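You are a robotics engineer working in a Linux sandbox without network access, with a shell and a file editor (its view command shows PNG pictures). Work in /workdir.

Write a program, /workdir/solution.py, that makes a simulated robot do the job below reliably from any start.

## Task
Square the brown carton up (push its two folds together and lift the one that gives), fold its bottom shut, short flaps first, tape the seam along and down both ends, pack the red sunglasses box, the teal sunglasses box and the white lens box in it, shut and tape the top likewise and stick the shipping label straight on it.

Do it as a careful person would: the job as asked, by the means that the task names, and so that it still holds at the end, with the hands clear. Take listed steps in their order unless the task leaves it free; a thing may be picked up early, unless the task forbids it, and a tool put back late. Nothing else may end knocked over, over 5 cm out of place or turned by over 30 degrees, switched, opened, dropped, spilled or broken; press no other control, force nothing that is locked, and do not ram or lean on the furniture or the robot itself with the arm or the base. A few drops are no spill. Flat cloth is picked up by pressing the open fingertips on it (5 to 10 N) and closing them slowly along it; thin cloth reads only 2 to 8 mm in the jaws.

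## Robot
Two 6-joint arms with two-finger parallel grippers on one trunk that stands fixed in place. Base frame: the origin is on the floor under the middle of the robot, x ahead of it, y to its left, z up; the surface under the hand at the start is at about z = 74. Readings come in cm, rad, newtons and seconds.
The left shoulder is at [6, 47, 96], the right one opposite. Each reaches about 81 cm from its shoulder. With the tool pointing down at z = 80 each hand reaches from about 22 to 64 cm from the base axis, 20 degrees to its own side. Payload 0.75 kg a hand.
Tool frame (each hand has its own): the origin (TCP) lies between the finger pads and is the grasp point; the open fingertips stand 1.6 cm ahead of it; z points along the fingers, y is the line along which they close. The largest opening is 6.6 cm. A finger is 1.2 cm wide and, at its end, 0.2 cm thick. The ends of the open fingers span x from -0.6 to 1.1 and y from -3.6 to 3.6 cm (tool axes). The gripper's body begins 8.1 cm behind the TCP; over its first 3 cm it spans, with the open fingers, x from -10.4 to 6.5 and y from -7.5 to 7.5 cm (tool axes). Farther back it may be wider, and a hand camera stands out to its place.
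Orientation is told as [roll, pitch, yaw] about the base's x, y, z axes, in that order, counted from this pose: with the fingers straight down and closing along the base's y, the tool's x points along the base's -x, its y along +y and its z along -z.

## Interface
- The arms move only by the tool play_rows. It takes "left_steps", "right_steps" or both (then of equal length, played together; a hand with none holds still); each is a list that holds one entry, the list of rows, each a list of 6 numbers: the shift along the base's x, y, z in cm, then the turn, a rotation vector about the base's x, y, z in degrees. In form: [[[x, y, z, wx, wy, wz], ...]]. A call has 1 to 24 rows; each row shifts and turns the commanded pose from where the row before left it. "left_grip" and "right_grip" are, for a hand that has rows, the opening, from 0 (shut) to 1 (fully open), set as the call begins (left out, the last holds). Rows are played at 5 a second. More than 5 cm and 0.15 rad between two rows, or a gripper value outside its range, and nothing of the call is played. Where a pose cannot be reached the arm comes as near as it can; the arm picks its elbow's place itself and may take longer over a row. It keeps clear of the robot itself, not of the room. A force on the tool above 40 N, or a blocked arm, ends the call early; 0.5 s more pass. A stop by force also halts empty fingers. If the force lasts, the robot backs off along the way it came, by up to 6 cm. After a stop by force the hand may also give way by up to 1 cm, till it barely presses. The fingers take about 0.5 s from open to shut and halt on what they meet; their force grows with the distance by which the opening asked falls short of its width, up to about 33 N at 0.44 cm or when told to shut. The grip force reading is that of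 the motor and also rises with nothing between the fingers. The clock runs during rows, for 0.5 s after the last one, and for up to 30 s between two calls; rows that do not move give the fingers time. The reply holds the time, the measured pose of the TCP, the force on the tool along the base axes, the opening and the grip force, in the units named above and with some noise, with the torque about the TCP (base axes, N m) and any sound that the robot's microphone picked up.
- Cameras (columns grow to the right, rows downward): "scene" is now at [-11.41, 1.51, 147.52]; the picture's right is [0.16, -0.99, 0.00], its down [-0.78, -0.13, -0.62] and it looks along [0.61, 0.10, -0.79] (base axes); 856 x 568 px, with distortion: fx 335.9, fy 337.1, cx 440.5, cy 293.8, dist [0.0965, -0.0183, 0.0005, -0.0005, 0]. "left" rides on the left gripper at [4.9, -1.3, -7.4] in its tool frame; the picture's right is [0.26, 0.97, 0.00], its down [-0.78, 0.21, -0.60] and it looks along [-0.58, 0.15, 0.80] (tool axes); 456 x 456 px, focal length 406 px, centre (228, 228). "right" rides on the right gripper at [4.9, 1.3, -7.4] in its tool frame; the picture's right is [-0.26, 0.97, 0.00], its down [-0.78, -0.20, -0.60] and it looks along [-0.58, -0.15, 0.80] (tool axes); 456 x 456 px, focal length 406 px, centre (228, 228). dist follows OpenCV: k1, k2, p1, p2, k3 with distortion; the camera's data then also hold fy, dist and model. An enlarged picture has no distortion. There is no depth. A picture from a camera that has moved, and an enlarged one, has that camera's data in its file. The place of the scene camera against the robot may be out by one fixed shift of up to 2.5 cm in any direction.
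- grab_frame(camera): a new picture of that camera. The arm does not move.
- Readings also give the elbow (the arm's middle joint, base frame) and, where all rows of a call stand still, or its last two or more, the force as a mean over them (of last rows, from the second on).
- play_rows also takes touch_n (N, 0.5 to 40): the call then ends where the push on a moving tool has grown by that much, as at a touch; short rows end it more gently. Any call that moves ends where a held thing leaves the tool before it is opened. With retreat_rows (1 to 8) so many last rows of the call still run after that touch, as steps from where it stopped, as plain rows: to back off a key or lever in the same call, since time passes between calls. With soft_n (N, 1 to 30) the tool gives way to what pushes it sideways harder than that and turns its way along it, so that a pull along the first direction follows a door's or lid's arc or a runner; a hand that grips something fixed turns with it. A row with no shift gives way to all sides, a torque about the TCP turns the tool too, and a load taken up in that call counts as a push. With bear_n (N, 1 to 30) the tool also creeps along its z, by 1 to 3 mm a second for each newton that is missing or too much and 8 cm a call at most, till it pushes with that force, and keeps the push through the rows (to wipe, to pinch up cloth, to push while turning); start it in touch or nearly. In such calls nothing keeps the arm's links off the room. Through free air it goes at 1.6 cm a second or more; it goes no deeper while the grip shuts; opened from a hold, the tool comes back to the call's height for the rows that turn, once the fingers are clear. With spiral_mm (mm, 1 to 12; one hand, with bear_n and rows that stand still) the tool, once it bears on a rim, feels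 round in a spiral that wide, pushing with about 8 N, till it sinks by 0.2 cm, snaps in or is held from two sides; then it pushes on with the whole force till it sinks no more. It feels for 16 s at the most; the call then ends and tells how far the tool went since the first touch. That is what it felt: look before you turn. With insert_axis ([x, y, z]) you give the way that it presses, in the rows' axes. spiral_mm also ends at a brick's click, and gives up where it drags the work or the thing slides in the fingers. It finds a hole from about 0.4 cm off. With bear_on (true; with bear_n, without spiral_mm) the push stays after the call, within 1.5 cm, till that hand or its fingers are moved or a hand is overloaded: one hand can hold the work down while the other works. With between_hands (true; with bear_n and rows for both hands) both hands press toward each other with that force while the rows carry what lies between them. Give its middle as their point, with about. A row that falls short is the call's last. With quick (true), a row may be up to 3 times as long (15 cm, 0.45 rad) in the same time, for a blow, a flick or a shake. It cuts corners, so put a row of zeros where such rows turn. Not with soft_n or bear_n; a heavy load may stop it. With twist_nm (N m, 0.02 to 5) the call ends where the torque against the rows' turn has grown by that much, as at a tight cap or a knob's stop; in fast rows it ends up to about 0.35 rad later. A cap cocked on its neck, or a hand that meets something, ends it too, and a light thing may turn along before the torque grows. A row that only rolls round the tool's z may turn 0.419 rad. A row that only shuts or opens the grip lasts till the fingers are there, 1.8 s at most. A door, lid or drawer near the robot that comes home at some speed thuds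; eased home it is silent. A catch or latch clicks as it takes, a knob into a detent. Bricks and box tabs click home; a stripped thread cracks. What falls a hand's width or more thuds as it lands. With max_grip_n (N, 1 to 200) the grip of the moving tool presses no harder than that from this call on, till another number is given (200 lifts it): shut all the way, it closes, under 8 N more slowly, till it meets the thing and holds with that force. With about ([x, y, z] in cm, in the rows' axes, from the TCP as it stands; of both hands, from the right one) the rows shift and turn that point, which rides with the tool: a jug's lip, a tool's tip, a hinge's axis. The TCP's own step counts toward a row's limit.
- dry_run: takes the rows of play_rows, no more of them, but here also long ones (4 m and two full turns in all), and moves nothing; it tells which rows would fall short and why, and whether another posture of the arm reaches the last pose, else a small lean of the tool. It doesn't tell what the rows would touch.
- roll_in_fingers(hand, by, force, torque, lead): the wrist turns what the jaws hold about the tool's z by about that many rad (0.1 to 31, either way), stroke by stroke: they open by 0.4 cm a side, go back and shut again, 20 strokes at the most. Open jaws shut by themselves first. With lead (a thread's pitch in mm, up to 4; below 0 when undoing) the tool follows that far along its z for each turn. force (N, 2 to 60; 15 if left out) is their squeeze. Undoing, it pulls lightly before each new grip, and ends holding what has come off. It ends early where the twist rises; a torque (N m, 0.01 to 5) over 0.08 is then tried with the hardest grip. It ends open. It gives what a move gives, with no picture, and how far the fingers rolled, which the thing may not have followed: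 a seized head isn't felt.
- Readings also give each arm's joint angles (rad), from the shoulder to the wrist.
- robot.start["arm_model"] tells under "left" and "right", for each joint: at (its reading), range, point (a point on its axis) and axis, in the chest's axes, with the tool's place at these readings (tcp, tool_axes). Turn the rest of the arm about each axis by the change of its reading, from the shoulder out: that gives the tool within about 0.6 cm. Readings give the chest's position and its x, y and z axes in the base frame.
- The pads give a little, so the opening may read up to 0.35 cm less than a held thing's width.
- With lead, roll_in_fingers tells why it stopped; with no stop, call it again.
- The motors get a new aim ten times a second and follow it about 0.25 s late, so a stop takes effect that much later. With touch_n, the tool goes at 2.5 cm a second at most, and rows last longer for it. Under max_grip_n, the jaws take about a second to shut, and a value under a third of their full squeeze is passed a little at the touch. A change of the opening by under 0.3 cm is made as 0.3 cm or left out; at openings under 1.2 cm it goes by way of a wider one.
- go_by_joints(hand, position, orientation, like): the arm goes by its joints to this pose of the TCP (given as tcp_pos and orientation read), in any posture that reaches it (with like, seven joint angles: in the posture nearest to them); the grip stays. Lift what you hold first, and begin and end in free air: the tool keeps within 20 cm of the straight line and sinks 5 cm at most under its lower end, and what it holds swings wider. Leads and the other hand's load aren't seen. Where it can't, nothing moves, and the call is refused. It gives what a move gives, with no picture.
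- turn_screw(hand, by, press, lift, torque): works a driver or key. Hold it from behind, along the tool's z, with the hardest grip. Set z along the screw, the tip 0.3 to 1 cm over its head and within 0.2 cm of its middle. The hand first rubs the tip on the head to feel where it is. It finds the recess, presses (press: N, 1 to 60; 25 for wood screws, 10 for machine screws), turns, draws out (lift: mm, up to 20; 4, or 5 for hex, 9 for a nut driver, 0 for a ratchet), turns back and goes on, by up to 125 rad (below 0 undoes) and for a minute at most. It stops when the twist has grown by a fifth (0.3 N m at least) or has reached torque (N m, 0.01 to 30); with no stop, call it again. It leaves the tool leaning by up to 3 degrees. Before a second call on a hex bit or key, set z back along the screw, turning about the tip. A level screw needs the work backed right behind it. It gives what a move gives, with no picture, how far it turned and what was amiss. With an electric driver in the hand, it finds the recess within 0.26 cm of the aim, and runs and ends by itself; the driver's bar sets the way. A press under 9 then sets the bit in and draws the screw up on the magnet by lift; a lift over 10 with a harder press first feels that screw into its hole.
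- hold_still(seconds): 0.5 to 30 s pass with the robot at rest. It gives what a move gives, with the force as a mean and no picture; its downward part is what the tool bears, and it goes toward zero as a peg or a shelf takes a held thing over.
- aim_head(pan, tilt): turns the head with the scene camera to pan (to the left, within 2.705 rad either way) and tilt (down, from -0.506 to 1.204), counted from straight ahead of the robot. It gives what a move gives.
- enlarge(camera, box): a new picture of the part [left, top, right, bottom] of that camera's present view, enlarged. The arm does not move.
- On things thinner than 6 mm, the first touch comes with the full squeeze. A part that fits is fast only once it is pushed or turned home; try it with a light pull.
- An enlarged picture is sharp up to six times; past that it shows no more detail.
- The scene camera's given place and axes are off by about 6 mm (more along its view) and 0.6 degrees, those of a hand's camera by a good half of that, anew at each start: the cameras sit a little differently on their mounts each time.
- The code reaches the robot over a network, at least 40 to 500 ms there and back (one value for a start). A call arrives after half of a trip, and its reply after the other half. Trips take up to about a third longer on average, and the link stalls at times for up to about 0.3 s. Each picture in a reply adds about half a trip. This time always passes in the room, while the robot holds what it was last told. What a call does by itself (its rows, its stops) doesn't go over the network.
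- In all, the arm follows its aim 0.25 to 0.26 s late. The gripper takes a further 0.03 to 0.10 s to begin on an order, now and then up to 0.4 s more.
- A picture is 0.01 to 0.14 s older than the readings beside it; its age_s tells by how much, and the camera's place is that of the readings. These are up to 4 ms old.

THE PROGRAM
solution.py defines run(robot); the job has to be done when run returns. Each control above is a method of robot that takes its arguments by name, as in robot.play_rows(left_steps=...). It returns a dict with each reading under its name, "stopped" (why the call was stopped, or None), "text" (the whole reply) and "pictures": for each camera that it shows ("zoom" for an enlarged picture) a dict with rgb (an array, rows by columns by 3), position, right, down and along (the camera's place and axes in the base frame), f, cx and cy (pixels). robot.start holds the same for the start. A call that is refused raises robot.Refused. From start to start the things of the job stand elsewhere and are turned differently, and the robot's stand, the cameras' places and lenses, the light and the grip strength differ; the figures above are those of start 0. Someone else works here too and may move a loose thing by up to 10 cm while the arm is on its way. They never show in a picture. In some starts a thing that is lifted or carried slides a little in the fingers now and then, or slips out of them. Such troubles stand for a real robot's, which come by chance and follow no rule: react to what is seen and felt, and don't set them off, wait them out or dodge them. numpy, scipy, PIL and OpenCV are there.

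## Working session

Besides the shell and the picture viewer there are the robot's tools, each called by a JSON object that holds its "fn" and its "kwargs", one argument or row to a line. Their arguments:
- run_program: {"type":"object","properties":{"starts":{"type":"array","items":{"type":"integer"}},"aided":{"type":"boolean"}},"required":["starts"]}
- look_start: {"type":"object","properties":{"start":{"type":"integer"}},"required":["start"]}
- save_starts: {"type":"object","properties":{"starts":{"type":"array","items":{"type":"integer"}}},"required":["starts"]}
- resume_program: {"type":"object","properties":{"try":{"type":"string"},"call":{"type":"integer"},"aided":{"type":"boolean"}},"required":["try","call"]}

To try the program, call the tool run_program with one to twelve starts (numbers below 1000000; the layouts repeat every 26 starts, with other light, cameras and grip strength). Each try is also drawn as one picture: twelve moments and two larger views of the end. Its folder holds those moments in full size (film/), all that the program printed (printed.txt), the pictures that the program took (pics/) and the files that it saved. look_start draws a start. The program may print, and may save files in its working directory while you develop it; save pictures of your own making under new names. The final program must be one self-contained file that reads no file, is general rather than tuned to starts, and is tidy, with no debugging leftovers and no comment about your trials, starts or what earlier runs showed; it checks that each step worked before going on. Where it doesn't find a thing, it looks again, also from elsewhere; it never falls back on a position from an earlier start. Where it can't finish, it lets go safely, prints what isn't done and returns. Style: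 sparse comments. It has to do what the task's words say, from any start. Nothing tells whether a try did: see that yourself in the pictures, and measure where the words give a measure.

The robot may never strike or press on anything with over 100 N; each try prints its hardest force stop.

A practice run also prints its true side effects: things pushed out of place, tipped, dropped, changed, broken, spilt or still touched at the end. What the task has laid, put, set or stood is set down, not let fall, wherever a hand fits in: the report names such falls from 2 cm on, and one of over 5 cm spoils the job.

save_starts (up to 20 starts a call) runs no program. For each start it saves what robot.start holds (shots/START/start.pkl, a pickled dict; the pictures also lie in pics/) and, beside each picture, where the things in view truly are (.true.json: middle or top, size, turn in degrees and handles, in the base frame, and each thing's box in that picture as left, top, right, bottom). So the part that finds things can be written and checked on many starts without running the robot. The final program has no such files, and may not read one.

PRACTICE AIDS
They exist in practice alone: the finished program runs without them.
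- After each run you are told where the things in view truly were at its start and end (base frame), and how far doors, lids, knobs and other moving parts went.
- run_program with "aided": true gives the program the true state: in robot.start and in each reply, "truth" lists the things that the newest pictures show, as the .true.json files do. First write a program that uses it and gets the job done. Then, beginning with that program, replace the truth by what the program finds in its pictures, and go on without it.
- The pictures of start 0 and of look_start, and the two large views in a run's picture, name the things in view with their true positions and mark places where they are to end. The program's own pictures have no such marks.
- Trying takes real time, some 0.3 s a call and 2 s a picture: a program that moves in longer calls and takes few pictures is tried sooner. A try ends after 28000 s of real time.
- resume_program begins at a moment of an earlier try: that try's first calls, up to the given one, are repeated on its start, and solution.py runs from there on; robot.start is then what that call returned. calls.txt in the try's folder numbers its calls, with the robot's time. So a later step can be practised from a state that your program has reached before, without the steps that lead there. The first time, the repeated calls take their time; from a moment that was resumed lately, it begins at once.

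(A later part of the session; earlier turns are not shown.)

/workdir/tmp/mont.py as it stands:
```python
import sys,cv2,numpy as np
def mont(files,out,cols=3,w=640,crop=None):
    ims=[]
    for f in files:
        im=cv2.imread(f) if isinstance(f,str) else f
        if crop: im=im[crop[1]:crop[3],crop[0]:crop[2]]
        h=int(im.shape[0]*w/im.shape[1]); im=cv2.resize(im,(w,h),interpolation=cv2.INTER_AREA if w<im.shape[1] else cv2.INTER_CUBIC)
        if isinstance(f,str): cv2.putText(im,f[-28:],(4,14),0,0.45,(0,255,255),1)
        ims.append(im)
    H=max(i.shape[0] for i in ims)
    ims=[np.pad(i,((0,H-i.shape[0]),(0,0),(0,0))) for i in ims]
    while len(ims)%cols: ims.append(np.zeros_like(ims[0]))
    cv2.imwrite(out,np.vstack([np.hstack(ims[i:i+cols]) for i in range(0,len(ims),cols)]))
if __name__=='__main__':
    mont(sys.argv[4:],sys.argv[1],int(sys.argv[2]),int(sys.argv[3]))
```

View /workdir/runs/003_start3/film.png

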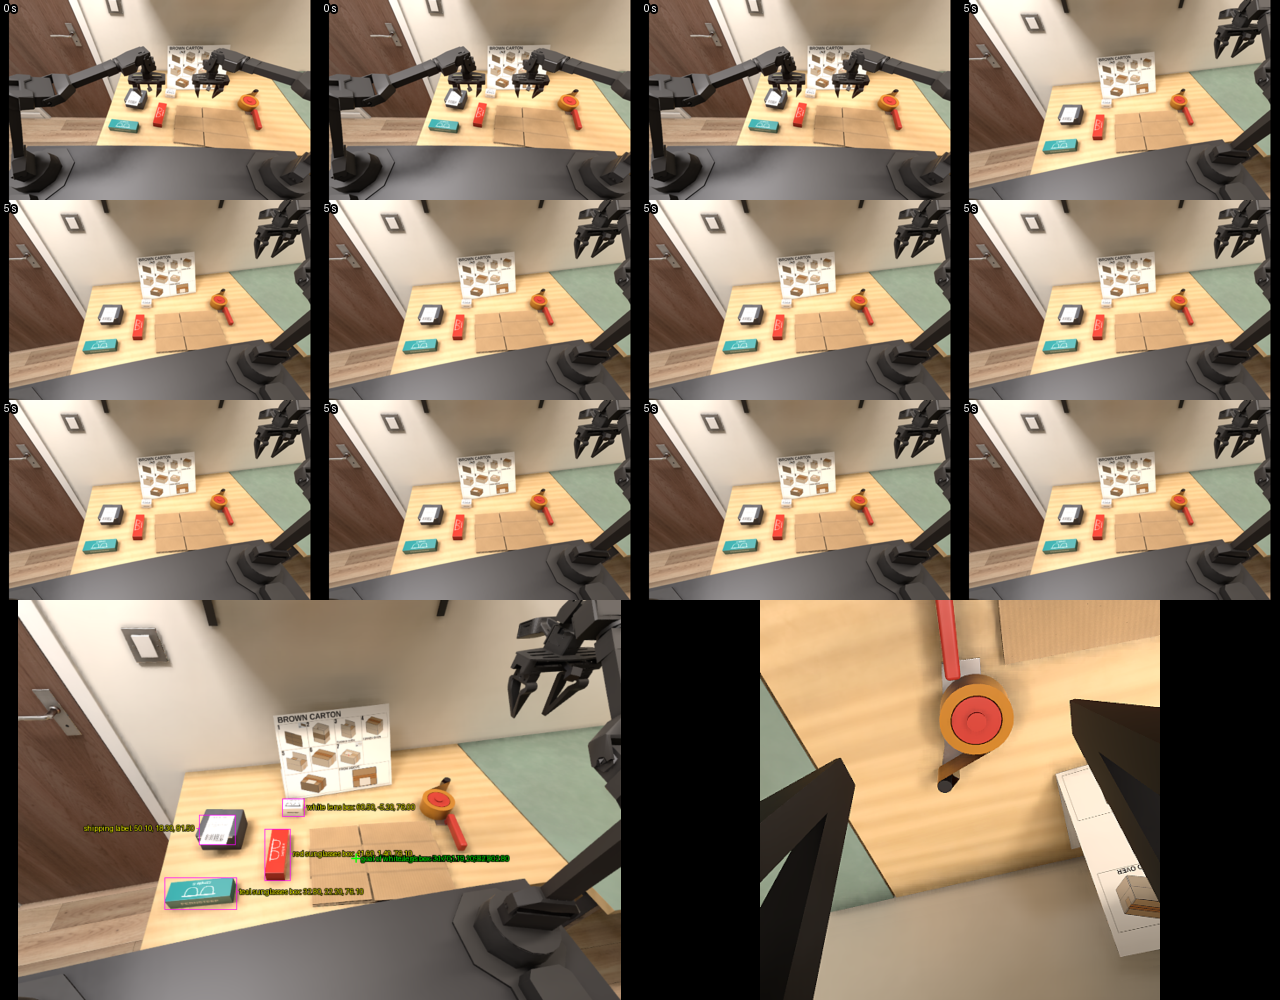

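```bash
cd /workdir; cat > solution.py <<'E'
import numpy as np, cv2, json
def proj(p,P):
    d=np.array(P)-p['position']
    x,y,z=d@p['right'],d@p['down'],d@p['along']
    return p['cx']+p['f']*x/z,p['cy']+p['f']*y/z
def run(robot):
    s=robot.start
    L=np.array([36,55,112])-np.array(s['left_tcp_pos']); R=np.array([36,-55,120])-np.array(s['right_tcp_pos'])
    n=16
    r=robot.play_rows(left_steps=[[list(L/n)+[0,0,0]]*n],right_steps=[[list(R/n)+[0,0,0]]*n])
    r=robot.aim_head(pan=-0.25,tilt=0.7)
    r=robot.grab_frame(camera='scene')
    p=r['pictures']['scene']
    for P,rad in [([76.3,-23.7,87.3],95),([46,-56,77],80),([52.7,17.8,77.7],70),([35,-28,75],130)]:
        u,v=proj(p,P)
        z=robot.enlarge(camera='scene',box=[int(u-rad),int(v-rad*.66),int(u+rad),int(v+rad*.66)])
        print(z['text'], [t['name'] for t in z['truth']])
E
```

```text
(no output)
```

{"fn": "run_program", "kwargs": {
  "starts": [3],
  "aided": true
}}

```text
start 3: the program ran to its end; ended at 6 s after 7 calls; force stops 0; side effects: none; picture: runs/004_start3/film.png
truly, at the start (base frame, cm): brown carton middle [36.1, -19.7, 74.2], turned -96.0 degrees; red sunglasses box middle [41.6, 1.4, 76.1], turned -11.0 degrees; brown carton inside top [31.7, -19.2, 82.8], turned -96.0 degrees; teal sunglasses box middle [32.8, 22.2, 76.1], turned 84.0 degrees; white lens box middle [60.5, -5.2, 76.0], turned 81.0 degrees; shipping label middle [50.1, 18.3, 81.5], turned -101.0 degrees; brown carton left wall middle [36.5, -16.2, 74.9], turned to 2.0 degrees (shut 90.0, open 0.0); brown carton left top flap middle [45.4, -17.2, 74.9], turned to 0.0 degrees (shut 90.0, open 0.0); brown carton left bottom flap middle [27.6, -15.2, 74.9], turned to 0.0 degrees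 (shut 90.0, open 0.0); brown carton front top flap middle [45.4, -20.7, 74.2], turned to 0.0 degrees (shut 90.0, open 0.0); brown carton front bottom flap middle [26.8, -18.6, 74.2], turned to 0.0 degrees (shut 90.0, open 0.0); brown carton back wall middle [34.2, -36.6, 75.2], turned to 178.0 degrees (shut 90.0, open 0.0); brown carton back top flap middle [43.6, -37.6, 75.2], turned to 0.0 degrees (shut 90.0, open 0.0); brown carton back bottom flap middle [24.9, -35.5, 75.2], turned to 0.0 degrees (shut 90.0, open 0.0); label feeder middle [52.7, 17.8, 77.7], turned -101.0 degrees; carton leaflet middle [76.3, -23.7, 87.3], turned -88.0 degrees
truly, at the end (base frame, cm): brown carton middle [36.1, -19.7, 74.2], turned -96.0 degrees; red sunglasses box middle [41.6, 1.4, 76.1], turned -11.0 degrees; brown carton inside top [31.7, -19.2, 82.8], turned -96.0 degrees; teal sunglasses box middle [32.8, 22.2, 76.1], turned 84.0 degrees; white lens box middle [60.5, -5.2, 76.0], turned 81.0 degrees; shipping label middle [50.1, 18.3, 81.5], turned -101.0 degrees
truly, parts that move: brown carton left wall turns from 90 (shut) to 0 (open) degrees: 2 at the start, 2 to 2 on the way, 2 at the end; brown carton left top flap turns from 90 (shut) to 0 (open) degrees: 0 at the start, 0 to 0 on the way, 0 at the end; brown carton left bottom flap turns from 90 (shut) to 0 (open) degrees: 0 at the start, 0 to 0 on the way, 0 at the end; brown carton front top flap turns from 90 (shut) to 0 (open) degrees: 0 at the start, 0 to 0 on the way, 0 at the end; brown carton front bottom flap turns from 90 (shut) to 0 (open) degrees: 0 at the start, 0 to 0 on the way, 0 at the end; brown carton back wall turns from 90 (shut) to 0 (open) degrees: 178 at the start, 178 to 178 on the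 way, 178 at the end; brown carton back top flap turns from 90 (shut) to 0 (open) degrees: 0 at the start, 0 to 0 on the way, 0 at the end; brown carton back bottom flap turns from 90 (shut) to 0 (open) degrees: 0 at the start, 0 to 0 on the way, 0 at the end
4.53 times; it has an f, cx and cy of its own ['brown carton', 'red sunglasses box', 'brown carton inside', 'teal sunglasses box', 'white lens box', 'shipping label']
5.48 times; it has an f, cx and cy of its own ['brown carton', 'red sunglasses box', 'brown carton inside', 'teal sunglasses box', 'white lens box', 'shipping label']
6.25 times; it has an f, cx and cy of its own ['brown carton', 'red sunglasses box', 'brown carton inside', 'teal sunglasses box', 'white lens box', 'shipping label']
3.34 times; it has an f, cx and cy of its own ['brown carton', 'red sunglasses box', 'brown carton inside', 'teal sunglasses box', 'white lens box', 'shipping label']
```

View /workdir/runs/004_start3/pics/004_zoom.png

```text
The path /workdir/runs/004_start3/pics/004_zoom.png does not exist. Please provide a valid path.
```

```bash
cd /workdir; python3 tmp/mont.py tmp/m.png 2 856 runs/004_start3/pics/00[567]_zoom.png
```

```text
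(no output)
```

View /workdir/tmp/m.png

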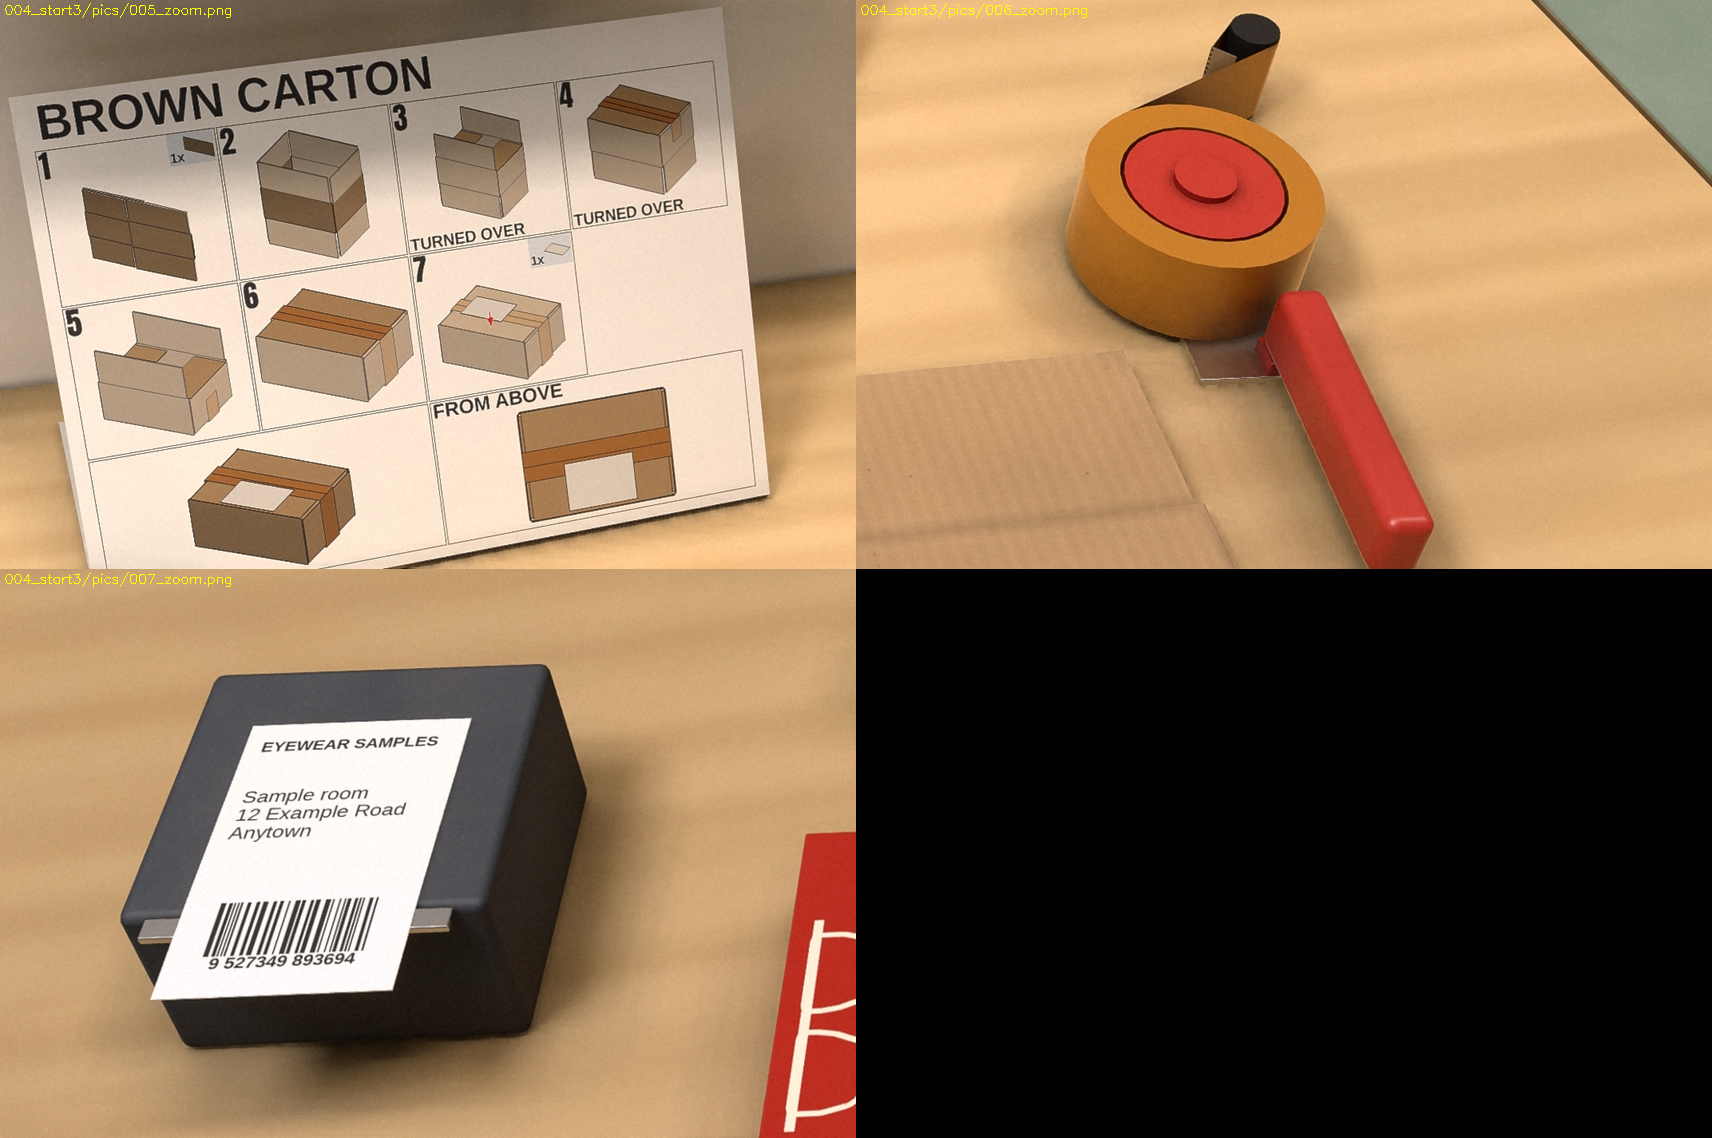

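View /workdir/runs/004_start3/pics/008_zoom.png

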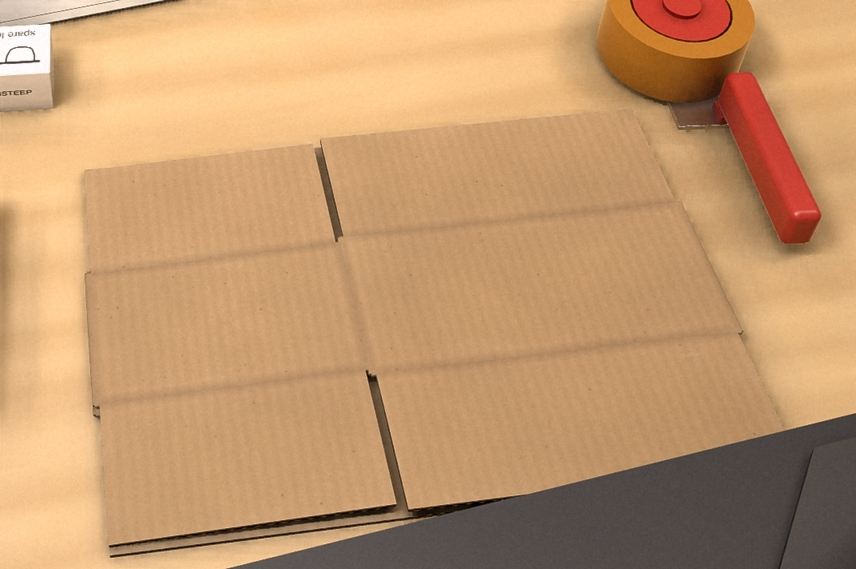

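```bash
cd /workdir; ls runs/004_start3/pics; python3 - <<'E'
import json,glob
for i in [3,5]:
    T={}
    for c in ['scene','left','right']:
        for t in json.load(open(f'/workdir/shots/{i}/pics/000_{c}.true.json'))['things']: T[t['name']]=t
    print('---',i)
    for n,t in T.items():
        if 'carton' in n: t.pop('box',0); print(t)
for i in [2,4,8,10]:
    for t in json.load(open(f'/workdir/shots/{i}/pics/000_scene.true.json'))['things']+json.load(open(f'/workdir/shots/{i}/pics/000_right.true.json'))['things']:
        if 'gun' in t['name']: print(t)
E
```

```text
000_left.json
000_left.png
000_right.json
000_right.png
000_scene.json
000_scene.png
004_scene.json
004_scene.png
005_zoom.json
005_zoom.png
006_zoom.json
006_zoom.png
007_zoom.json
007_zoom.png
008_zoom.json
008_zoom.png
--- 3
{'name': 'brown carton', 'centre': [36.1, -19.7, 74.2], 'size': [24.0, 10.1, 0.4], 'yaw': -96.0, 'tilt': 0, 'foot_top_z': [74.0, 74.3]}
{'name': 'brown carton inside', 'top': [31.7, -19.2, 82.8], 'size': [22.8, 15.8], 'yaw': -96.0}
{'name': 'brown carton left wall', 'centre': [36.5, -16.2, 74.9], 'moves': 'turns', 'axis': [-0.99, 0.11, 0.0], 'pivot': [35.6, -24.6, 75.0], 'now': 2.0, 'shut_open': [90.0, 0.0]}
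{'name': 'brown carton left top flap', 'centre': [45.4, -17.2, 74.9], 'handles': [[48.9, -17.6, 74.9]], 'moves': 'turns', 'axis': [0.11, 0.99, -0.03], 'pivot': [41.1, -16.7, 74.9], 'now': 0.0, 'shut_open': [90.0, 0.0]}
{'name': 'brown carton left bottom flap', 'centre': [27.6, -15.2, 74.9], 'handles': [[23.8, -17.5, 75.0]], 'moves': 'turns', 'axis': [-0.11, -0.99, 0.03], 'pivot': [31.9, -15.7, 74.9], 'now': 0.0, 'shut_open': [90.0, 0.0]}
{'name': 'brown carton front top flap', 'centre': [45.4, -20.7, 74.2], 'handles': [[48.9, -21.1, 74.2]], 'moves': 'turns', 'axis': [-0.11, -0.99, 0.0], 'pivot': [41.1, -20.2, 74.2], 'now': 0.0, 'shut_open': [90.0, 0.0]}
{'name': 'brown carton front bottom flap', 'centre': [26.8, -18.6, 74.2], 'handles': [[23.8, -14.4, 74.2]], 'moves': 'turns', 'axis': [0.11, 0.99, 0.0], 'pivot': [31.1, -19.1, 74.2], 'now': 0.0, 'shut_open': [90.0, 0.0]}
{'name': 'brown carton back wall', 'centre': [34.2, -36.6, 75.2], 'moves': 'turns', 'axis': [-0.99, 0.11, 0.0], 'pivot': [32.9, -48.5, 75.0], 'now': 178.0, 'shut_open': [90.0, 0.0]}
{'name': 'brown carton back top flap', 'centre': [43.6, -37.6, 75.2], 'handles': [[47.0, -38.0, 75.2]], 'moves': 'turns', 'axis': [0.11, 0.99, 0.0], 'pivot': [39.3, -37.1, 75.2], 'now': 0.0, 'shut_open': [90.0, 0.0]}
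{'name': 'brown carton back bottom flap', 'centre': [24.9, -35.5, 75.2], 'handles': [[21.0, -39.0, 75.2]], 'moves': 'turns', 'axis': [-0.11, -0.99, 0.0], 'pivot': [29.2, -36.0, 75.2], 'now': 0.0, 'shut_open': [90.0, 0.0]}
{'name': 'carton leaflet', 'centre': [76.3, -23.7, 87.3], 'size': [42.0, 19.3, 26.5], 'yaw': -88.0, 'tilt': 0, 'foot_top_z': [74.0, 100.5]}
--- 5
{'name': 'brown carton', 'centre': [49.9, -6.0, 74.2], 'size': [24.0, 10.1, 0.4], 'yaw': -90.0, 'tilt': 0, 'foot_top_z': [74.0, 74.3]}
{'name': 'brown carton inside', 'top': [45.4, -6.0, 82.8], 'size': [22.8, 15.8], 'yaw': -90.0}
{'name': 'brown carton left bottom flap', 'centre': [40.9, -2.5, 74.9], 'handles': [[37.4, -5.2, 75.0]], 'moves': 'turns', 'axis': [0.0, -1.0, 0.03], 'pivot': [45.2, -2.5, 74.9], 'now': 0.0, 'shut_open': [90.0, 0.0]}
{'name': 'brown carton front bottom flap', 'centre': [40.5, -6.0, 74.2], 'handles': [[37.0, -2.1, 74.2]], 'moves': 'turns', 'axis': [0.0, 1.0, 0.0], 'pivot': [44.8, -6.0, 74.2], 'now': 0.0, 'shut_open': [90.0, 0.0]}
{'name': 'brown carton left wall', 'centre': [49.9, -2.5, 74.9], 'moves': 'turns', 'axis': [-1.0, 0.0, 0.0], 'pivot': [49.9, -11.0, 75.0], 'now': 2.0, 'shut_open': [90.0, 0.0]}
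{'name': 'brown carton back bottom flap', 'centre': [40.5, -23.0, 75.2], 'handles': [[37.0, -26.9, 75.2]], 'moves': 'turns', 'axis': [0.0, -1.0, 0.0], 'pivot': [44.8, -23.0, 75.2], 'now': 0.0, 'shut_open': [90.0, 0.0]}
{'name': 'brown carton right bottom flap', 'centre': [40.9, -26.5, 74.5], 'handles': [[37.4, -23.8, 74.4]], 'moves': 'turns', 'axis': [0.0, 1.0, -0.03], 'pivot': [45.2, -26.5, 74.5], 'now': -0.0, 'shut_open': [90.0, 0.0]}
{'name': 'brown carton back wall', 'centre': [49.9, -23.0, 75.2], 'moves': 'turns', 'axis': [-1.0, 0.0, 0.0], 'pivot': [49.9, -35.0, 75.0], 'now': 178.0, 'shut_open': [90.0, 0.0]}
{'name': 'brown carton left top flap', 'centre': [58.9, -2.5, 74.9], 'handles': [[62.4, -2.5, 74.9]], 'moves': 'turns', 'axis': [0.0, 1.0, -0.03], 'pivot': [54.6, -2.5, 74.9], 'now': 0.0, 'shut_open': [90.0, 0.0]}
{'name': 'brown carton front top flap', 'centre': [59.3, -6.0, 74.2], 'handles': [[62.8, -6.0, 74.2]], 'moves': 'turns', 'axis': [0.0, -1.0, 0.0], 'pivot': [55.0, -6.0, 74.2], 'now': 0.0, 'shut_open': [90.0, 0.0]}
{'name': 'brown carton back top flap', 'centre': [59.3, -23.0, 75.2], 'handles': [[62.8, -23.0, 75.2]], 'moves': 'turns', 'axis': [0.0, 1.0, 0.0], 'pivot': [55.0, -23.0, 75.2], 'now': 0.0, 'shut_open': [90.0, 0.0]}
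{'name': 'red tape gun', 'centre': [47.7, -55.5, 76.9], 'size': [30.7, 12.5, 5.8], 'yaw': 5.0, 'tilt': 0, 'foot_top_z': [74.0, 79.8], 'handles': [[38.5, -58.0, 76.9]], 'box': [691, 338, 804, 476]}
{'name': 'red tape gun', 'centre': [47.7, -55.5, 76.9], 'size': [30.7, 12.5, 5.8], 'yaw': 5.0, 'tilt': 0, 'foot_top_z': [74.0, 79.8], 'handles': [[38.5, -58.0, 76.9]], 'box': [0, 176, 3, 201]}
{'name': 'red tape gun', 'centre': [48.3, -63.4, 76.9], 'size': [30.7, 12.5, 5.8], 'yaw': 20.0, 'tilt': 0, 'foot_top_z': [74.0, 79.8], 'handles': [[40.1, -68.3, 76.9]], 'box': [538, 254, 622, 322]}
{'name': 'red tape gun', 'centre': [48.3, -63.4, 76.9], 'size': [30.7, 12.5, 5.8], 'yaw': 20.0, 'tilt': 0, 'foot_top_z': [74.0, 79.8], 'handles': [[40.1, -68.3, 76.9]], 'box': [0, 300, 18, 338]}
{'name': 'red tape gun', 'centre': [46.5, -63.6, 76.9], 'size': [30.7, 12.5, 5.8], 'yaw': 18.0, 'tilt': 0, 'foot_top_z': [74.0, 79.8], 'handles': [[38.1, -68.1, 76.9]], 'box': [599, 264, 702, 355]}
{'name': 'red tape gun', 'centre': [46.5, -63.6, 76.9], 'size': [30.7, 12.5, 5.8], 'yaw': 18.0, 'tilt': 0, 'foot_top_z': [74.0, 79.8], 'handles': [[38.1, -68.1, 76.9]]}
{'name': 'red tape gun', 'centre': [49.2, -54.6, 76.9], 'size': [30.7, 12.5, 5.8], 'yaw': 16.0, 'tilt': 0, 'foot_top_z': [74.0, 79.8], 'handles': [[40.7, -58.9, 76.9]], 'box': [573, 156, 659, 250]}
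{'name': 'red tape gun', 'centre': [49.2, -54.6, 76.9], 'size': [30.7, 12.5, 5.8], 'yaw': 16.0, 'tilt': 0, 'foot_top_z': [74.0, 79.8], 'handles': [[40.7, -58.9, 76.9]]}
```

```bash
cd /workdir; mkdir -p src exp
cat > src/base.py <<'E'
import numpy as np
import cv2
from scipy.optimize import least_squares
from scipy.spatial.transform import Rotation as Rot

TABLE = 74.0
EX, EY, EZ = np.eye(3)
DOWN = np.diag([-1.0, 1.0, -1.0])
SHOULDER = {"left": np.array([6.0, 47.0, 96.0]), "right": np.array([6.0, -47.0, 96.0])}


def vec(*v):
    return np.array(v, float)


def unit(v):
    v = np.asarray(v, float)
    return v / (np.linalg.norm(v) + 1e-12)


def turn(axis, deg):
    return Rot.from_rotvec(unit(axis) * np.radians(deg)).as_matrix()


def rotvec(R):
    return np.degrees(Rot.from_matrix(R).as_rotvec())


def from_rotvec(w):
    return Rot.from_rotvec(np.radians(w)).as_matrix()


def wrap(a, period=360.0):
    return (a + period / 2) % period - period / 2


def heading(deg):
    return vec(np.cos(np.radians(deg)), np.sin(np.radians(deg)), 0)


def azimuth(v):
    return float(np.degrees(np.arctan2(v[1], v[0])))


def tool(z, y):
    """Tool axes with the fingers along z, closing as nearly as possible along y."""
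    z = unit(z)
    y = unit(np.asarray(y, float) - z * np.dot(y, z))
    return np.column_stack([np.cross(y, z), y, z])


def leaning(yaw, lean):
    """Fingers down, leaning by so many degrees toward the heading yaw; hand camera below."""
    return turn(EZ, yaw) @ turn(EY, -lean) @ DOWN


def joints(side, p, R):
    """Elbow-up joint angles of a pose and the reach that is left (cm)."""
    w = p - 20.0 * R[:, 2] - SHOULDER[side]
    az = np.arctan2(w[1], w[0])
    r, d = np.hypot(w[0], w[1]), np.linalg.norm(w)
    a, b = 30.594, 30.0
    bend = np.arccos(np.clip((d * d - a * a - b * b) / (2 * a * b), -1, 1))
    upper = np.arctan2(r, w[2]) - np.arctan2(b * np.sin(bend), a + b * np.cos(bend))
    fore = turn(EZ, np.degrees(az)) @ turn(EY, np.degrees(upper + bend) - 90)
    M = fore.T @ R @ np.array([[0, 0, -1.0], [0, 1, 0], [1, 0, 0]])
    pitch = np.arccos(np.clip(M[0, 0], -1, 1))
    roll, twist = np.arctan2(M[1, 0], -M[2, 0]), np.arctan2(M[0, 1], M[0, 2])
    return np.array([az, upper - 0.1974, bend + 0.1974, roll, pitch, twist]), a + b - d
E
cat > tmp/t.py <<'E'
import sys; sys.path.insert(0,'src')
from base import *
import pickle
for i in [0,1,4]:
    s=pickle.load(open(f'shots/{i}/start.pkl','rb'))
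    for h in ['left','right']:
        R=Rot.from_euler('xyz',s[h+'_orientation']).as_matrix()@DOWN
        print(h,np.round(joints(h,np.array(s[h+'_tcp_pos']),R)[0],3),s[h+'_joint angles'])
E
python3 tmp/t.py
```

```text
left [-0.683  0.042  1.748 -0.     1.363 -0.683] [0.682, 0.044, 0.0, 1.747, 0.0, 1.363, 0.681]
right [1.087 0.48  1.04  0.002 1.634 1.084] [1.087, 0.482, 0.0, 1.037, 0.002, 1.635, 1.082]
left [-9.040e-01  2.860e-01  1.306e+00  1.000e-03  1.562e+00 -9.060e-01] [0.904, 0.29, 0.0, 1.302, 0.0, 1.564, 0.904]
right [ 0.881  0.156  1.317 -0.002  1.681  0.879] [0.881, 0.157, 0.0, 1.318, 0.0, 1.679, 0.88]
left [-0.934  0.436  1.062 -0.     1.659 -0.932] [0.934, 0.436, 0.0, 1.061, 0.002, 1.66, 0.93]
right [ 0.43   0.252  1.426 -0.     1.475  0.428] [0.431, 0.255, 0.0, 1.424, 0.0, 1.477, 0.428]
```

```bash
cd /workdir; cat > src/rig0.py <<'E'


SIDES = ("left", "right")


class Rig:
    def __init__(self, robot):
        self.robot = robot
        self.state = robot.start
        self.aim = {s: self.pose(s) for s in SIDES}

    def pose(self, side):
        o = self.state[side + "_orientation"]
        return vec(*self.state[side + "_tcp_pos"]), Rot.from_euler("xyz", o).as_matrix() @ DOWN

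    def force(self, side):
        return vec(*self.state[side + "_wrist_force"])

    def gap(self, side):
        return self.state[side + "_finger_gap"]

    def move(self, left=None, right=None, speed=15.0, spin=35.0, grips=None, **options):
        paths = {s: p if isinstance(p, list) else [p] for s, p in zip(SIDES, (left, right)) if p is not None}
        rows = {s: [] for s in paths}
        at = dict(self.aim)
        for k in range(max(map(len, paths.values()))):
            legs = {}
            for s, path in paths.items():
                p, R = path[min(k, len(path) - 1)]
                R = at[s][1] if R is None else R
                legs[s] = np.r_[p - at[s][0], rotvec(R @ at[s][1].T)]
                at[s] = (np.array(p, float), R)
            need = max(max(np.linalg.norm(d[:3]) / speed, np.linalg.norm(d[3:]) / spin) for d in legs.values())
            n = max(1, int(np.ceil(need * 5 - 1e-6)))
            for s, d in legs.items():
                rows[s] += [(d / n).tolist()] * n
        total = len(next(iter(rows.values())))
        for i in range(0, total, 24):
            args = {s + "_steps": [r[i:i + 24]] for s, r in rows.items()}
            args.update({s + "_grip": g for s, g in (grips or {}).items()})
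            self.state = self.robot.play_rows(**args, **options)
            if self.state["stopped"]:
                for s in paths:
                    self.aim[s] = self.pose(s)
                return self.state["stopped"]
        self.aim.update({s: at[s] for s in paths})
        return None

    def show(self, tag=""):
        out = "%s t=%.0f" % (tag, self.state["clock"])
        for s in SIDES:
            p, R = self.pose(s)
            out += " | %s p%s e%s r%s F%s g%.2f" % (s[0], np.round(p, 1), np.round(p - self.aim[s][0], 2), np.round(rotvec(R @ self.aim[s][1].T), 1), self.force(s), self.gap(s))
        print(out, self.state["stopped"] or "")

    def zoom(self, P, rad):
        if not hasattr(self, "cam"):
            self.cam = self.robot.grab_frame(camera="scene")["pictures"]["scene"]
        c = self.cam
        d = np.array(P) - c["position"]
        z = d @ c["along"]
        x, y = d @ c["right"] / z, d @ c["down"] / z
        q = x * x + y * y
        k = 1 + c["dist"][0] * q + c["dist"][1] * q * q
        u, v, r = c["cx"] + c["f"] * x * k, c["cy"] + c["f"] * y * k, rad * c["f"] / z
        r = self.robot.enlarge(camera="scene", box=[int(max(0, u - 1.5 * r)), int(max(0, v - r)), int(min(856, u + 1.5 * r)), int(min(568, v + r))])
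        self.truth = {t["name"]: t for t in r.get("truth", [])}
        return r["pictures"]["zoom"]

    def angles(self):
        T = {t["name"]: t for t in self.state.get("truth", [])}
        return {n.replace("brown carton ", ""): t["now"] for n, t in T.items() if "now" in t}
np.set_printoptions(suppress=True, precision=2, linewidth=200)
E
cat > mk.sh <<'E'
#!/bin/bash
cd /workdir; cat src/base.py src/rig0.py $@ > solution.py; python3 -m py_compile solution.py
E
chmod +x mk.sh
cat > exp/e1.py <<'E'
def run(robot):
    g=Rig(robot)
    g.show('start')
    g.move(left=(vec(36,45,105),DOWN),right=(vec(45,-25,100),DOWN),grips={'right':0}); g.show('a')
    g.zoom([45,-25,105],14)
    g.move(right=(vec(45,-25,100),leaning(0,60))); g.show('b')
    g.zoom([42,-25,102],14)
    g.move(right=(vec(45,-25,100),leaning(90,80)),grips={'right':1}); g.show('c')
    g.zoom([45,-30,100],14)
    robot.grab_frame(camera='right')
    g.move(right=(vec(45,-25,100),leaning(90,80)@turn(EZ,-90))); g.show('d')
    g.zoom([45,-30,100],14)
    g.move(right=(vec(57,-35,90),leaning(15,10)),grips={'right':0}); g.show('e')
    g.move(right=(vec(57,-35,78),None)); g.show('f')
    g.state=robot.hold_still(seconds=2); g.show('hold')
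    for i in range(12):
        g.move(right=(vec(57,-35,77.5-.5*i),None)); g.show('dn')
    g.zoom([57,-35,78],10)
    for i in range(4):
        g.move(right=(vec(57,-35,73+1.5*i),None)); g.show('up')
    print(g.move(right=(vec(57,-35,70),None),touch_n=5)); g.show('touch')
    print(g.state['text'])
    g.move(right=(g.aim['right'][0],None)); g.show('zero')
    g.move(right=(g.aim['right'][0]+5*EZ,None)); g.show('up5')
    for d in [.2]*4+[-.2]*6:
        g.move(right=(g.aim['right'][0]+d*EY,None)); g.show('y%+.1f'%d)
E
./mk.sh exp/e1.py
```

```text
(no output)
```

{"fn": "run_program", "kwargs": {
  "starts": [3],
  "aided": true
}}

```text
start 3: the program ran to its end; ended at 43 s after 43 calls; force stops 0; side effects: none; picture: runs/005_start3/film.png
truly, at the start (base frame, cm): brown carton middle [36.1, -19.7, 74.2], turned -96.0 degrees; red sunglasses box middle [41.6, 1.4, 76.1], turned -11.0 degrees; brown carton inside top [31.7, -19.2, 82.8], turned -96.0 degrees; teal sunglasses box middle [32.8, 22.2, 76.1], turned 84.0 degrees; white lens box middle [60.5, -5.2, 76.0], turned 81.0 degrees; shipping label middle [50.1, 18.3, 81.5], turned -101.0 degrees; brown carton left wall middle [36.5, -16.2, 74.9], turned to 2.0 degrees (shut 90.0, open 0.0); brown carton left top flap middle [45.4, -17.2, 74.9], turned to 0.0 degrees (shut 90.0, open 0.0); brown carton left bottom flap middle [27.6, -15.2, 74.9], turned to 0.0 degrees (shut 90.0, open 0.0); brown carton front top flap middle [45.4, -20.7, 74.2], turned to 0.0 degrees (shut 90.0, open 0.0); brown carton front bottom flap middle [26.8, -18.6, 74.2], turned to 0.0 degrees (shut 90.0, open 0.0); brown carton back wall middle [34.2, -36.6, 75.2], turned to 178.0 degrees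 (shut 90.0, open 0.0); brown carton back top flap middle [43.6, -37.6, 75.2], turned to 0.0 degrees (shut 90.0, open 0.0); brown carton back bottom flap middle [24.9, -35.5, 75.2], turned to 0.0 degrees (shut 90.0, open 0.0); label feeder middle [52.7, 17.8, 77.7], turned -101.0 degrees; carton leaflet middle [76.3, -23.7, 87.3], turned -88.0 degrees
truly, at the end (base frame, cm): brown carton middle [36.1, -19.7, 74.2], turned -96.0 degrees; red sunglasses box middle [41.6, 1.4, 76.1], turned -11.0 degrees; brown carton inside top [31.7, -19.2, 82.8], turned -96.0 degrees; teal sunglasses box middle [32.8, 22.2, 76.1], turned 84.0 degrees; white lens box middle [60.5, -5.2, 76.0], turned 81.0 degrees; shipping label middle [50.1, 18.3, 81.5], turned -101.0 degrees; brown carton back top flap middle [43.6, -37.6, 75.2], turned to 0.0 degrees (shut 90.0, open 0.0); brown carton right top flap middle [42.8, -41.0, 74.5], turned to -0.0 degrees (shut 90.0, open 0.0); brown carton front top flap middle [45.4, -20.7, 74.2], turned to 0.0 degrees (shut 90.0, open 0.0); brown carton left top flap middle [45.4, -17.2, 74.9], turned to 0.0 degrees (shut 90.0, open 0.0); brown carton back wall middle [34.2, -36.6, 75.2], turned to 178.0 degrees (shut 90.0, open 0.0); red tape gun middle [48.1, -55.9, 76.9], turned -10.0 degrees; carton leaflet middle [76.3, -23.7, 87.3], turned -88.0 degrees; brown carton left wall middle [36.5, -16.2, 74.9], turned to 2.0 degrees (shut 90.0, open 0.0); brown carton back bottom flap middle [24.9, -35.5, 75.2], turned to 0.0 degrees (shut 90.0, open 0.0); brown carton front bottom flap middle [26.8, -18.6, 74.2], turned to 0.0 degrees (shut 90.0, open 0.0)
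truly, parts that move: brown carton left wall turns from 90 (shut) to 0 (open) degrees: 2 at the start, 2 to 2 on the way, 2 at the end; brown carton left top flap turns from 90 (shut) to 0 (open) degrees: 0 at the start, 0 to 0 on the way, 0 at the end; brown carton left bottom flap turns from 90 (shut) to 0 (open) degrees: 0 at the start, 0 to 0 on the way, 0 at the end; brown carton front top flap turns from 90 (shut) to 0 (open) degrees: 0 at the start, 0 to 0 on the way, 0 at the end; brown carton front bottom flap turns from 90 (shut) to 0 (open) degrees: 0 at the start, 0 to 0 on the way, 0 at the end; brown carton back wall turns from 90 (shut) to 0 (open) degrees: 178 at the start, 178 to 178 on the way, 178 at the end; brown carton back top flap turns from 90 (shut) to 0 (open) degrees: 0 at the start, 0 to 0 on the way, 0 at the end; brown carton back bottom flap turns from 90 (shut) to 0 (open) degrees: 0 at the start, 0 to 0 on the way, 0 at the end
363]
chest position: [-0.01, 0.0, 95.98]
chest axes: [[1.0, 0.0, 0.0], [0.0, 1.0, 0.0], [0.0, 0.0, 1.0]]
head pan, tilt: [0.007, 0.862]
stopped in row 2 (right hand): the force on the tool changed by as much as was asked; the commanded pose now lies on the row's line, as far along as the tool got
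zero t=34 | l p[ 36.   45.1 105.4] e[0.   0.07 0.4 ] r[-0.8  0.5  0.2] F[0.8 0.  0.7] g6.60 | r p[ 53.4 -32.8  76.2] e[-0.04 -0.05  0.32] r[-0.1  0.3 -0.2] F[-0.8  0.7 -0.7] g0.00 
up5 t=35 | l p[ 36.   45.1 105.4] e[0.   0.07 0.4 ] r[-0.8  0.5  0.2] F[1.2 0.3 0.7] g6.60 | r p[ 53.2 -32.8  80. ] e[-0.28 -0.07 -0.89] r[-0.5  1.6 -0.4] F[-0.2  0.3 -2.3] g0.00 
y+0.2 t=36 | l p[ 36.   45.1 105.4] e[0.01 0.07 0.39] r[-0.8  0.5  0.2] F[ 1.3 -0.6  0.5] g6.60 | r p[ 53.4 -32.6  80.6] e[-0.01 -0.11 -0.29] r[-0.2  1.  -0.6] F[-2.3 -0.5 -1. ] g0.00 
y+0.2 t=36 | l p[ 36.   45.1 105.4] e[0.01 0.07 0.39] r[-0.8  0.5  0.2] F[ 0.5 -0.3  0.4] g6.60 | r p[ 53.5 -32.6  80.7] e[ 0.01 -0.24 -0.21] r[-0.3  0.9 -0.5] F[-2.5 -1.8 -0.4] g0.00 
y+0.2 t=37 | l p[ 36.   45.1 105.4] e[0.01 0.07 0.39] r[-0.8  0.5  0.2] F[-0.2  0.4  0.7] g6.60 | r p[ 53.5 -32.3  80.9] e[ 0.02 -0.19 -0.02] r[-0.2  0.7 -0.4] F[-2.8 -1.1 -0.7] g0.00 
y+0.2 t=38 | l p[ 36.   45.1 105.4] e[0.01 0.07 0.38] r[-0.8  0.5  0.2] F[ 0.7 -0.2  1.2] g6.60 | r p[ 53.6 -32.   81.4] e[ 0.18 -0.1   0.5 ] r[-0.   0.2 -0.4] F[-4.4 -2.2 -0.3] g0.00 
y-0.2 t=39 | l p[ 36.   45.1 105.4] e[0.01 0.07 0.38] r[-0.8  0.5  0.2] F[ 0.7 -0.5 -0.2] g6.60 | r p[ 53.6 -32.   81.4] e[0.19 0.1  0.51] r[-0.   0.2 -0.4] F[3.5 1.8 0.2] g0.00 
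y-0.2 t=40 | l p[ 36.   45.1 105.4] e[0.01 0.07 0.38] r[-0.8  0.5  0.2] F[ 0.3  0.2 -0.6] g6.60 | r p[ 53.5 -32.3  80.8] e[ 0.    0.05 -0.08] r[-0.3  0.7 -0.4] F[ 4.6  3.3 -0.6] g0.00 
y-0.2 t=40 | l p[ 36.   45.1 105.4] e[0.01 0.07 0.38] r[-0.8  0.5  0.2] F[-0.4  0.5 -0.8] g6.60 | r p[ 53.3 -32.5  80.5] e[-0.13  0.07 -0.38] r[-0.4  1.  -0.4] F[ 6.5  3.3 -1.7] g0.00 
y-0.2 t=41 | l p[ 36.   45.1 105.4] e[0.01 0.07 0.38] r[-0.8  0.5  0.2] F[ 0.  -0.1  0.6] g6.60 | r p[ 53.3 -32.7  80.4] e[-0.14  0.06 -0.52] r[-0.4  1.2 -0.5] F[ 7.8  2.8 -1.6] g0.00 
y-0.2 t=42 | l p[ 36.   45.1 105.4] e[0.01 0.07 0.37] r[-0.8  0.5  0.2] F[ 0.1  0.  -0.4] g6.60 | r p[ 53.2 -32.9  80.3] e[-0.21  0.01 -0.57] r[-0.3  1.3 -0.5] F[ 7.5  2.9 -2.3] g0.00 
y-0.2 t=43 | l p[ 36.   45.1 105.4] e[0.01 0.07 0.37] r[-0.8  0.5  0.2] F[0.3 0.3 0.3] g6.60 | r p[ 53.2 -33.1  80.4] e[-0.23  0.02 -0.54] r[-0.3  1.3 -0.5] F[ 7.2  3.3 -1.6] g0.00
```

```bash
cd /workdir; sed 's/| l p.*| r/|/' runs/005_start3/printed.txt | head -28; python3 tmp/mont.py tmp/m.png 3 620 runs/005_start3/pics/*zoom.png runs/005_start3/pics/0[01][1-9]_right.png
```

```text
start t=0 | p[ 36.5 -20.4 100. ] e[0. 0. 0.] r[0. 0. 0.] F[-0.3 -0.3  0. ] g6.60 
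a t=3 | p[ 44.7 -25.  100.2] e[-0.32  0.    0.21] r[ 0.2 -0.2  0.2] F[-3.7 -1.5 -0.8] g0.00 
b t=6 | p[ 45.1 -25.   99.4] e[ 0.08  0.05 -0.58] r[-0.2  0.9  0.2] F[ 2.6  1.8 -0.5] g0.00 
c t=8 | p[ 45.  -24.7  99.4] e[ 0.    0.26 -0.6 ] r[-12.2  10.9 -62.2] F[ 1.9  2.7 -1.3] g6.55 
d t=9 | p[ 44.9 -24.8 100.6] e[-0.13  0.21  0.65] r[ 46.9  76.9 -64. ] F[0.6 0.2 1.4] g6.55 
e t=14 | p[ 54.6 -32.2  91.7] e[-2.43  2.76  1.71] r[-27.5  10.6 -72.6] F[-6.9 -4.3 -2.4] g0.00 
f t=15 | p[ 53.8 -32.5  80.7] e[-3.18  2.51  2.7 ] r[-29.   11.8 -72.9] F[0.4 0.9 0.9] g0.00 
hold t=18 | p[ 53.7 -32.5  80.4] e[-3.26  2.5   2.38] r[-29.2  12.  -72.9] F[-1.7 -1.3  0.9] g0.00 
dn t=18 | p[ 53.8 -32.5  80.1] e[-3.24  2.5   2.61] r[-29.1  11.9 -72.9] F[-1.  -0.4  1.6] g0.00 
dn t=19 | p[ 53.8 -32.5  79.6] e[-3.25  2.49  2.55] r[-29.3  12.  -72.8] F[-1.1  0.7  0.7] g0.00 
dn t=20 | p[ 53.6 -32.6  78.8] e[-3.35  2.45  2.35] r[-29.6  12.2 -72.7] F[-4.1 -1.3  1.2] g0.00 
dn t=21 | p[ 53.6 -32.6  78.3] e[-3.35  2.45  2.31] r[-29.5  12.1 -72.7] F[-4.  -1.4  0.9] g0.00 
dn t=22 | p[ 53.7 -32.6  77.9] e[-3.34  2.44  2.37] r[-29.6  12.2 -72.7] F[-4.5 -1.4  0.3] g0.00 
dn t=22 | p[ 53.7 -32.5  77.4] e[-3.27  2.46  2.39] r[-29.3  12.  -72.7] F[-4.4 -1.7  0.9] g0.00 
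dn t=23 | p[ 53.6 -32.6  76.8] e[-3.37  2.43  2.33] r[-29.6  12.2 -72.7] F[-4.9 -2.9  0.9] g0.00 
dn t=24 | p[ 53.6 -32.6  76.3] e[-3.39  2.41  2.31] r[-29.7  12.2 -72.7] F[-5.6 -2.6  1.8] g0.00 
dn t=25 | p[ 53.6 -32.6  75.8] e[-3.37  2.43  2.29] r[-29.7  12.2 -72.6] F[-5.3 -1.7  1.7] g0.00 
dn t=26 | p[ 53.6 -32.6  75.4] e[-3.37  2.39  2.45] r[-29.7  12.2 -72.6] F[-7.5 -3.1  4.5] g0.00 
dn t=26 | p[ 53.7 -32.5  75.4] e[-3.3   2.46  2.91] r[-29.6  12.2 -72.7] F[-11.5  -3.9  10.1] g0.00 
dn t=27 | p[ 53.7 -32.6  75.4] e[-3.28  2.45  3.39] r[-29.6  12.2 -72.7] F[-10.3  -2.9  14.2] g0.00 
up t=28 | p[ 53.7 -32.6  75.4] e[-3.29  2.45  2.4 ] r[-29.6  12.2 -72.7] F[-1.9  0.9  9.9] g0.00 
up t=29 | p[ 53.5 -32.6  75.4] e[-3.46  2.37  0.93] r[-30.1  12.5 -72.7] F[7.7 2.9 0.2] g0.00 
up t=30 | p[ 53.3 -32.7  76.3] e[-3.72  2.27  0.31] r[-30.9  13.1 -72.5] F[ 6.6  3.1 -2.2] g0.00 
up t=31 | p[ 53.2 -32.7  77.6] e[-3.79  2.27  0.14] r[-31.1  13.3 -72.5] F[ 3.1  2.4 -2.2] g0.00 
stopped in row 2 (right hand): the force on the tool changed by as much as was asked; the commanded pose now lies on the row's line, as far along as the tool got
touch t=33 | p[ 53.5 -32.7  75.9] e[0. 0. 0.] r[0. 0. 0.] F[ 5.6  2.  -0.9] g0.00 stopped in row 2 (right hand): the force on the tool changed by as much as was asked; the commanded pose now lies on the row's line, as far along as the tool got
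clock: 32.9
left_tcp_pos: [36.0, 45.07, 105.41]
```

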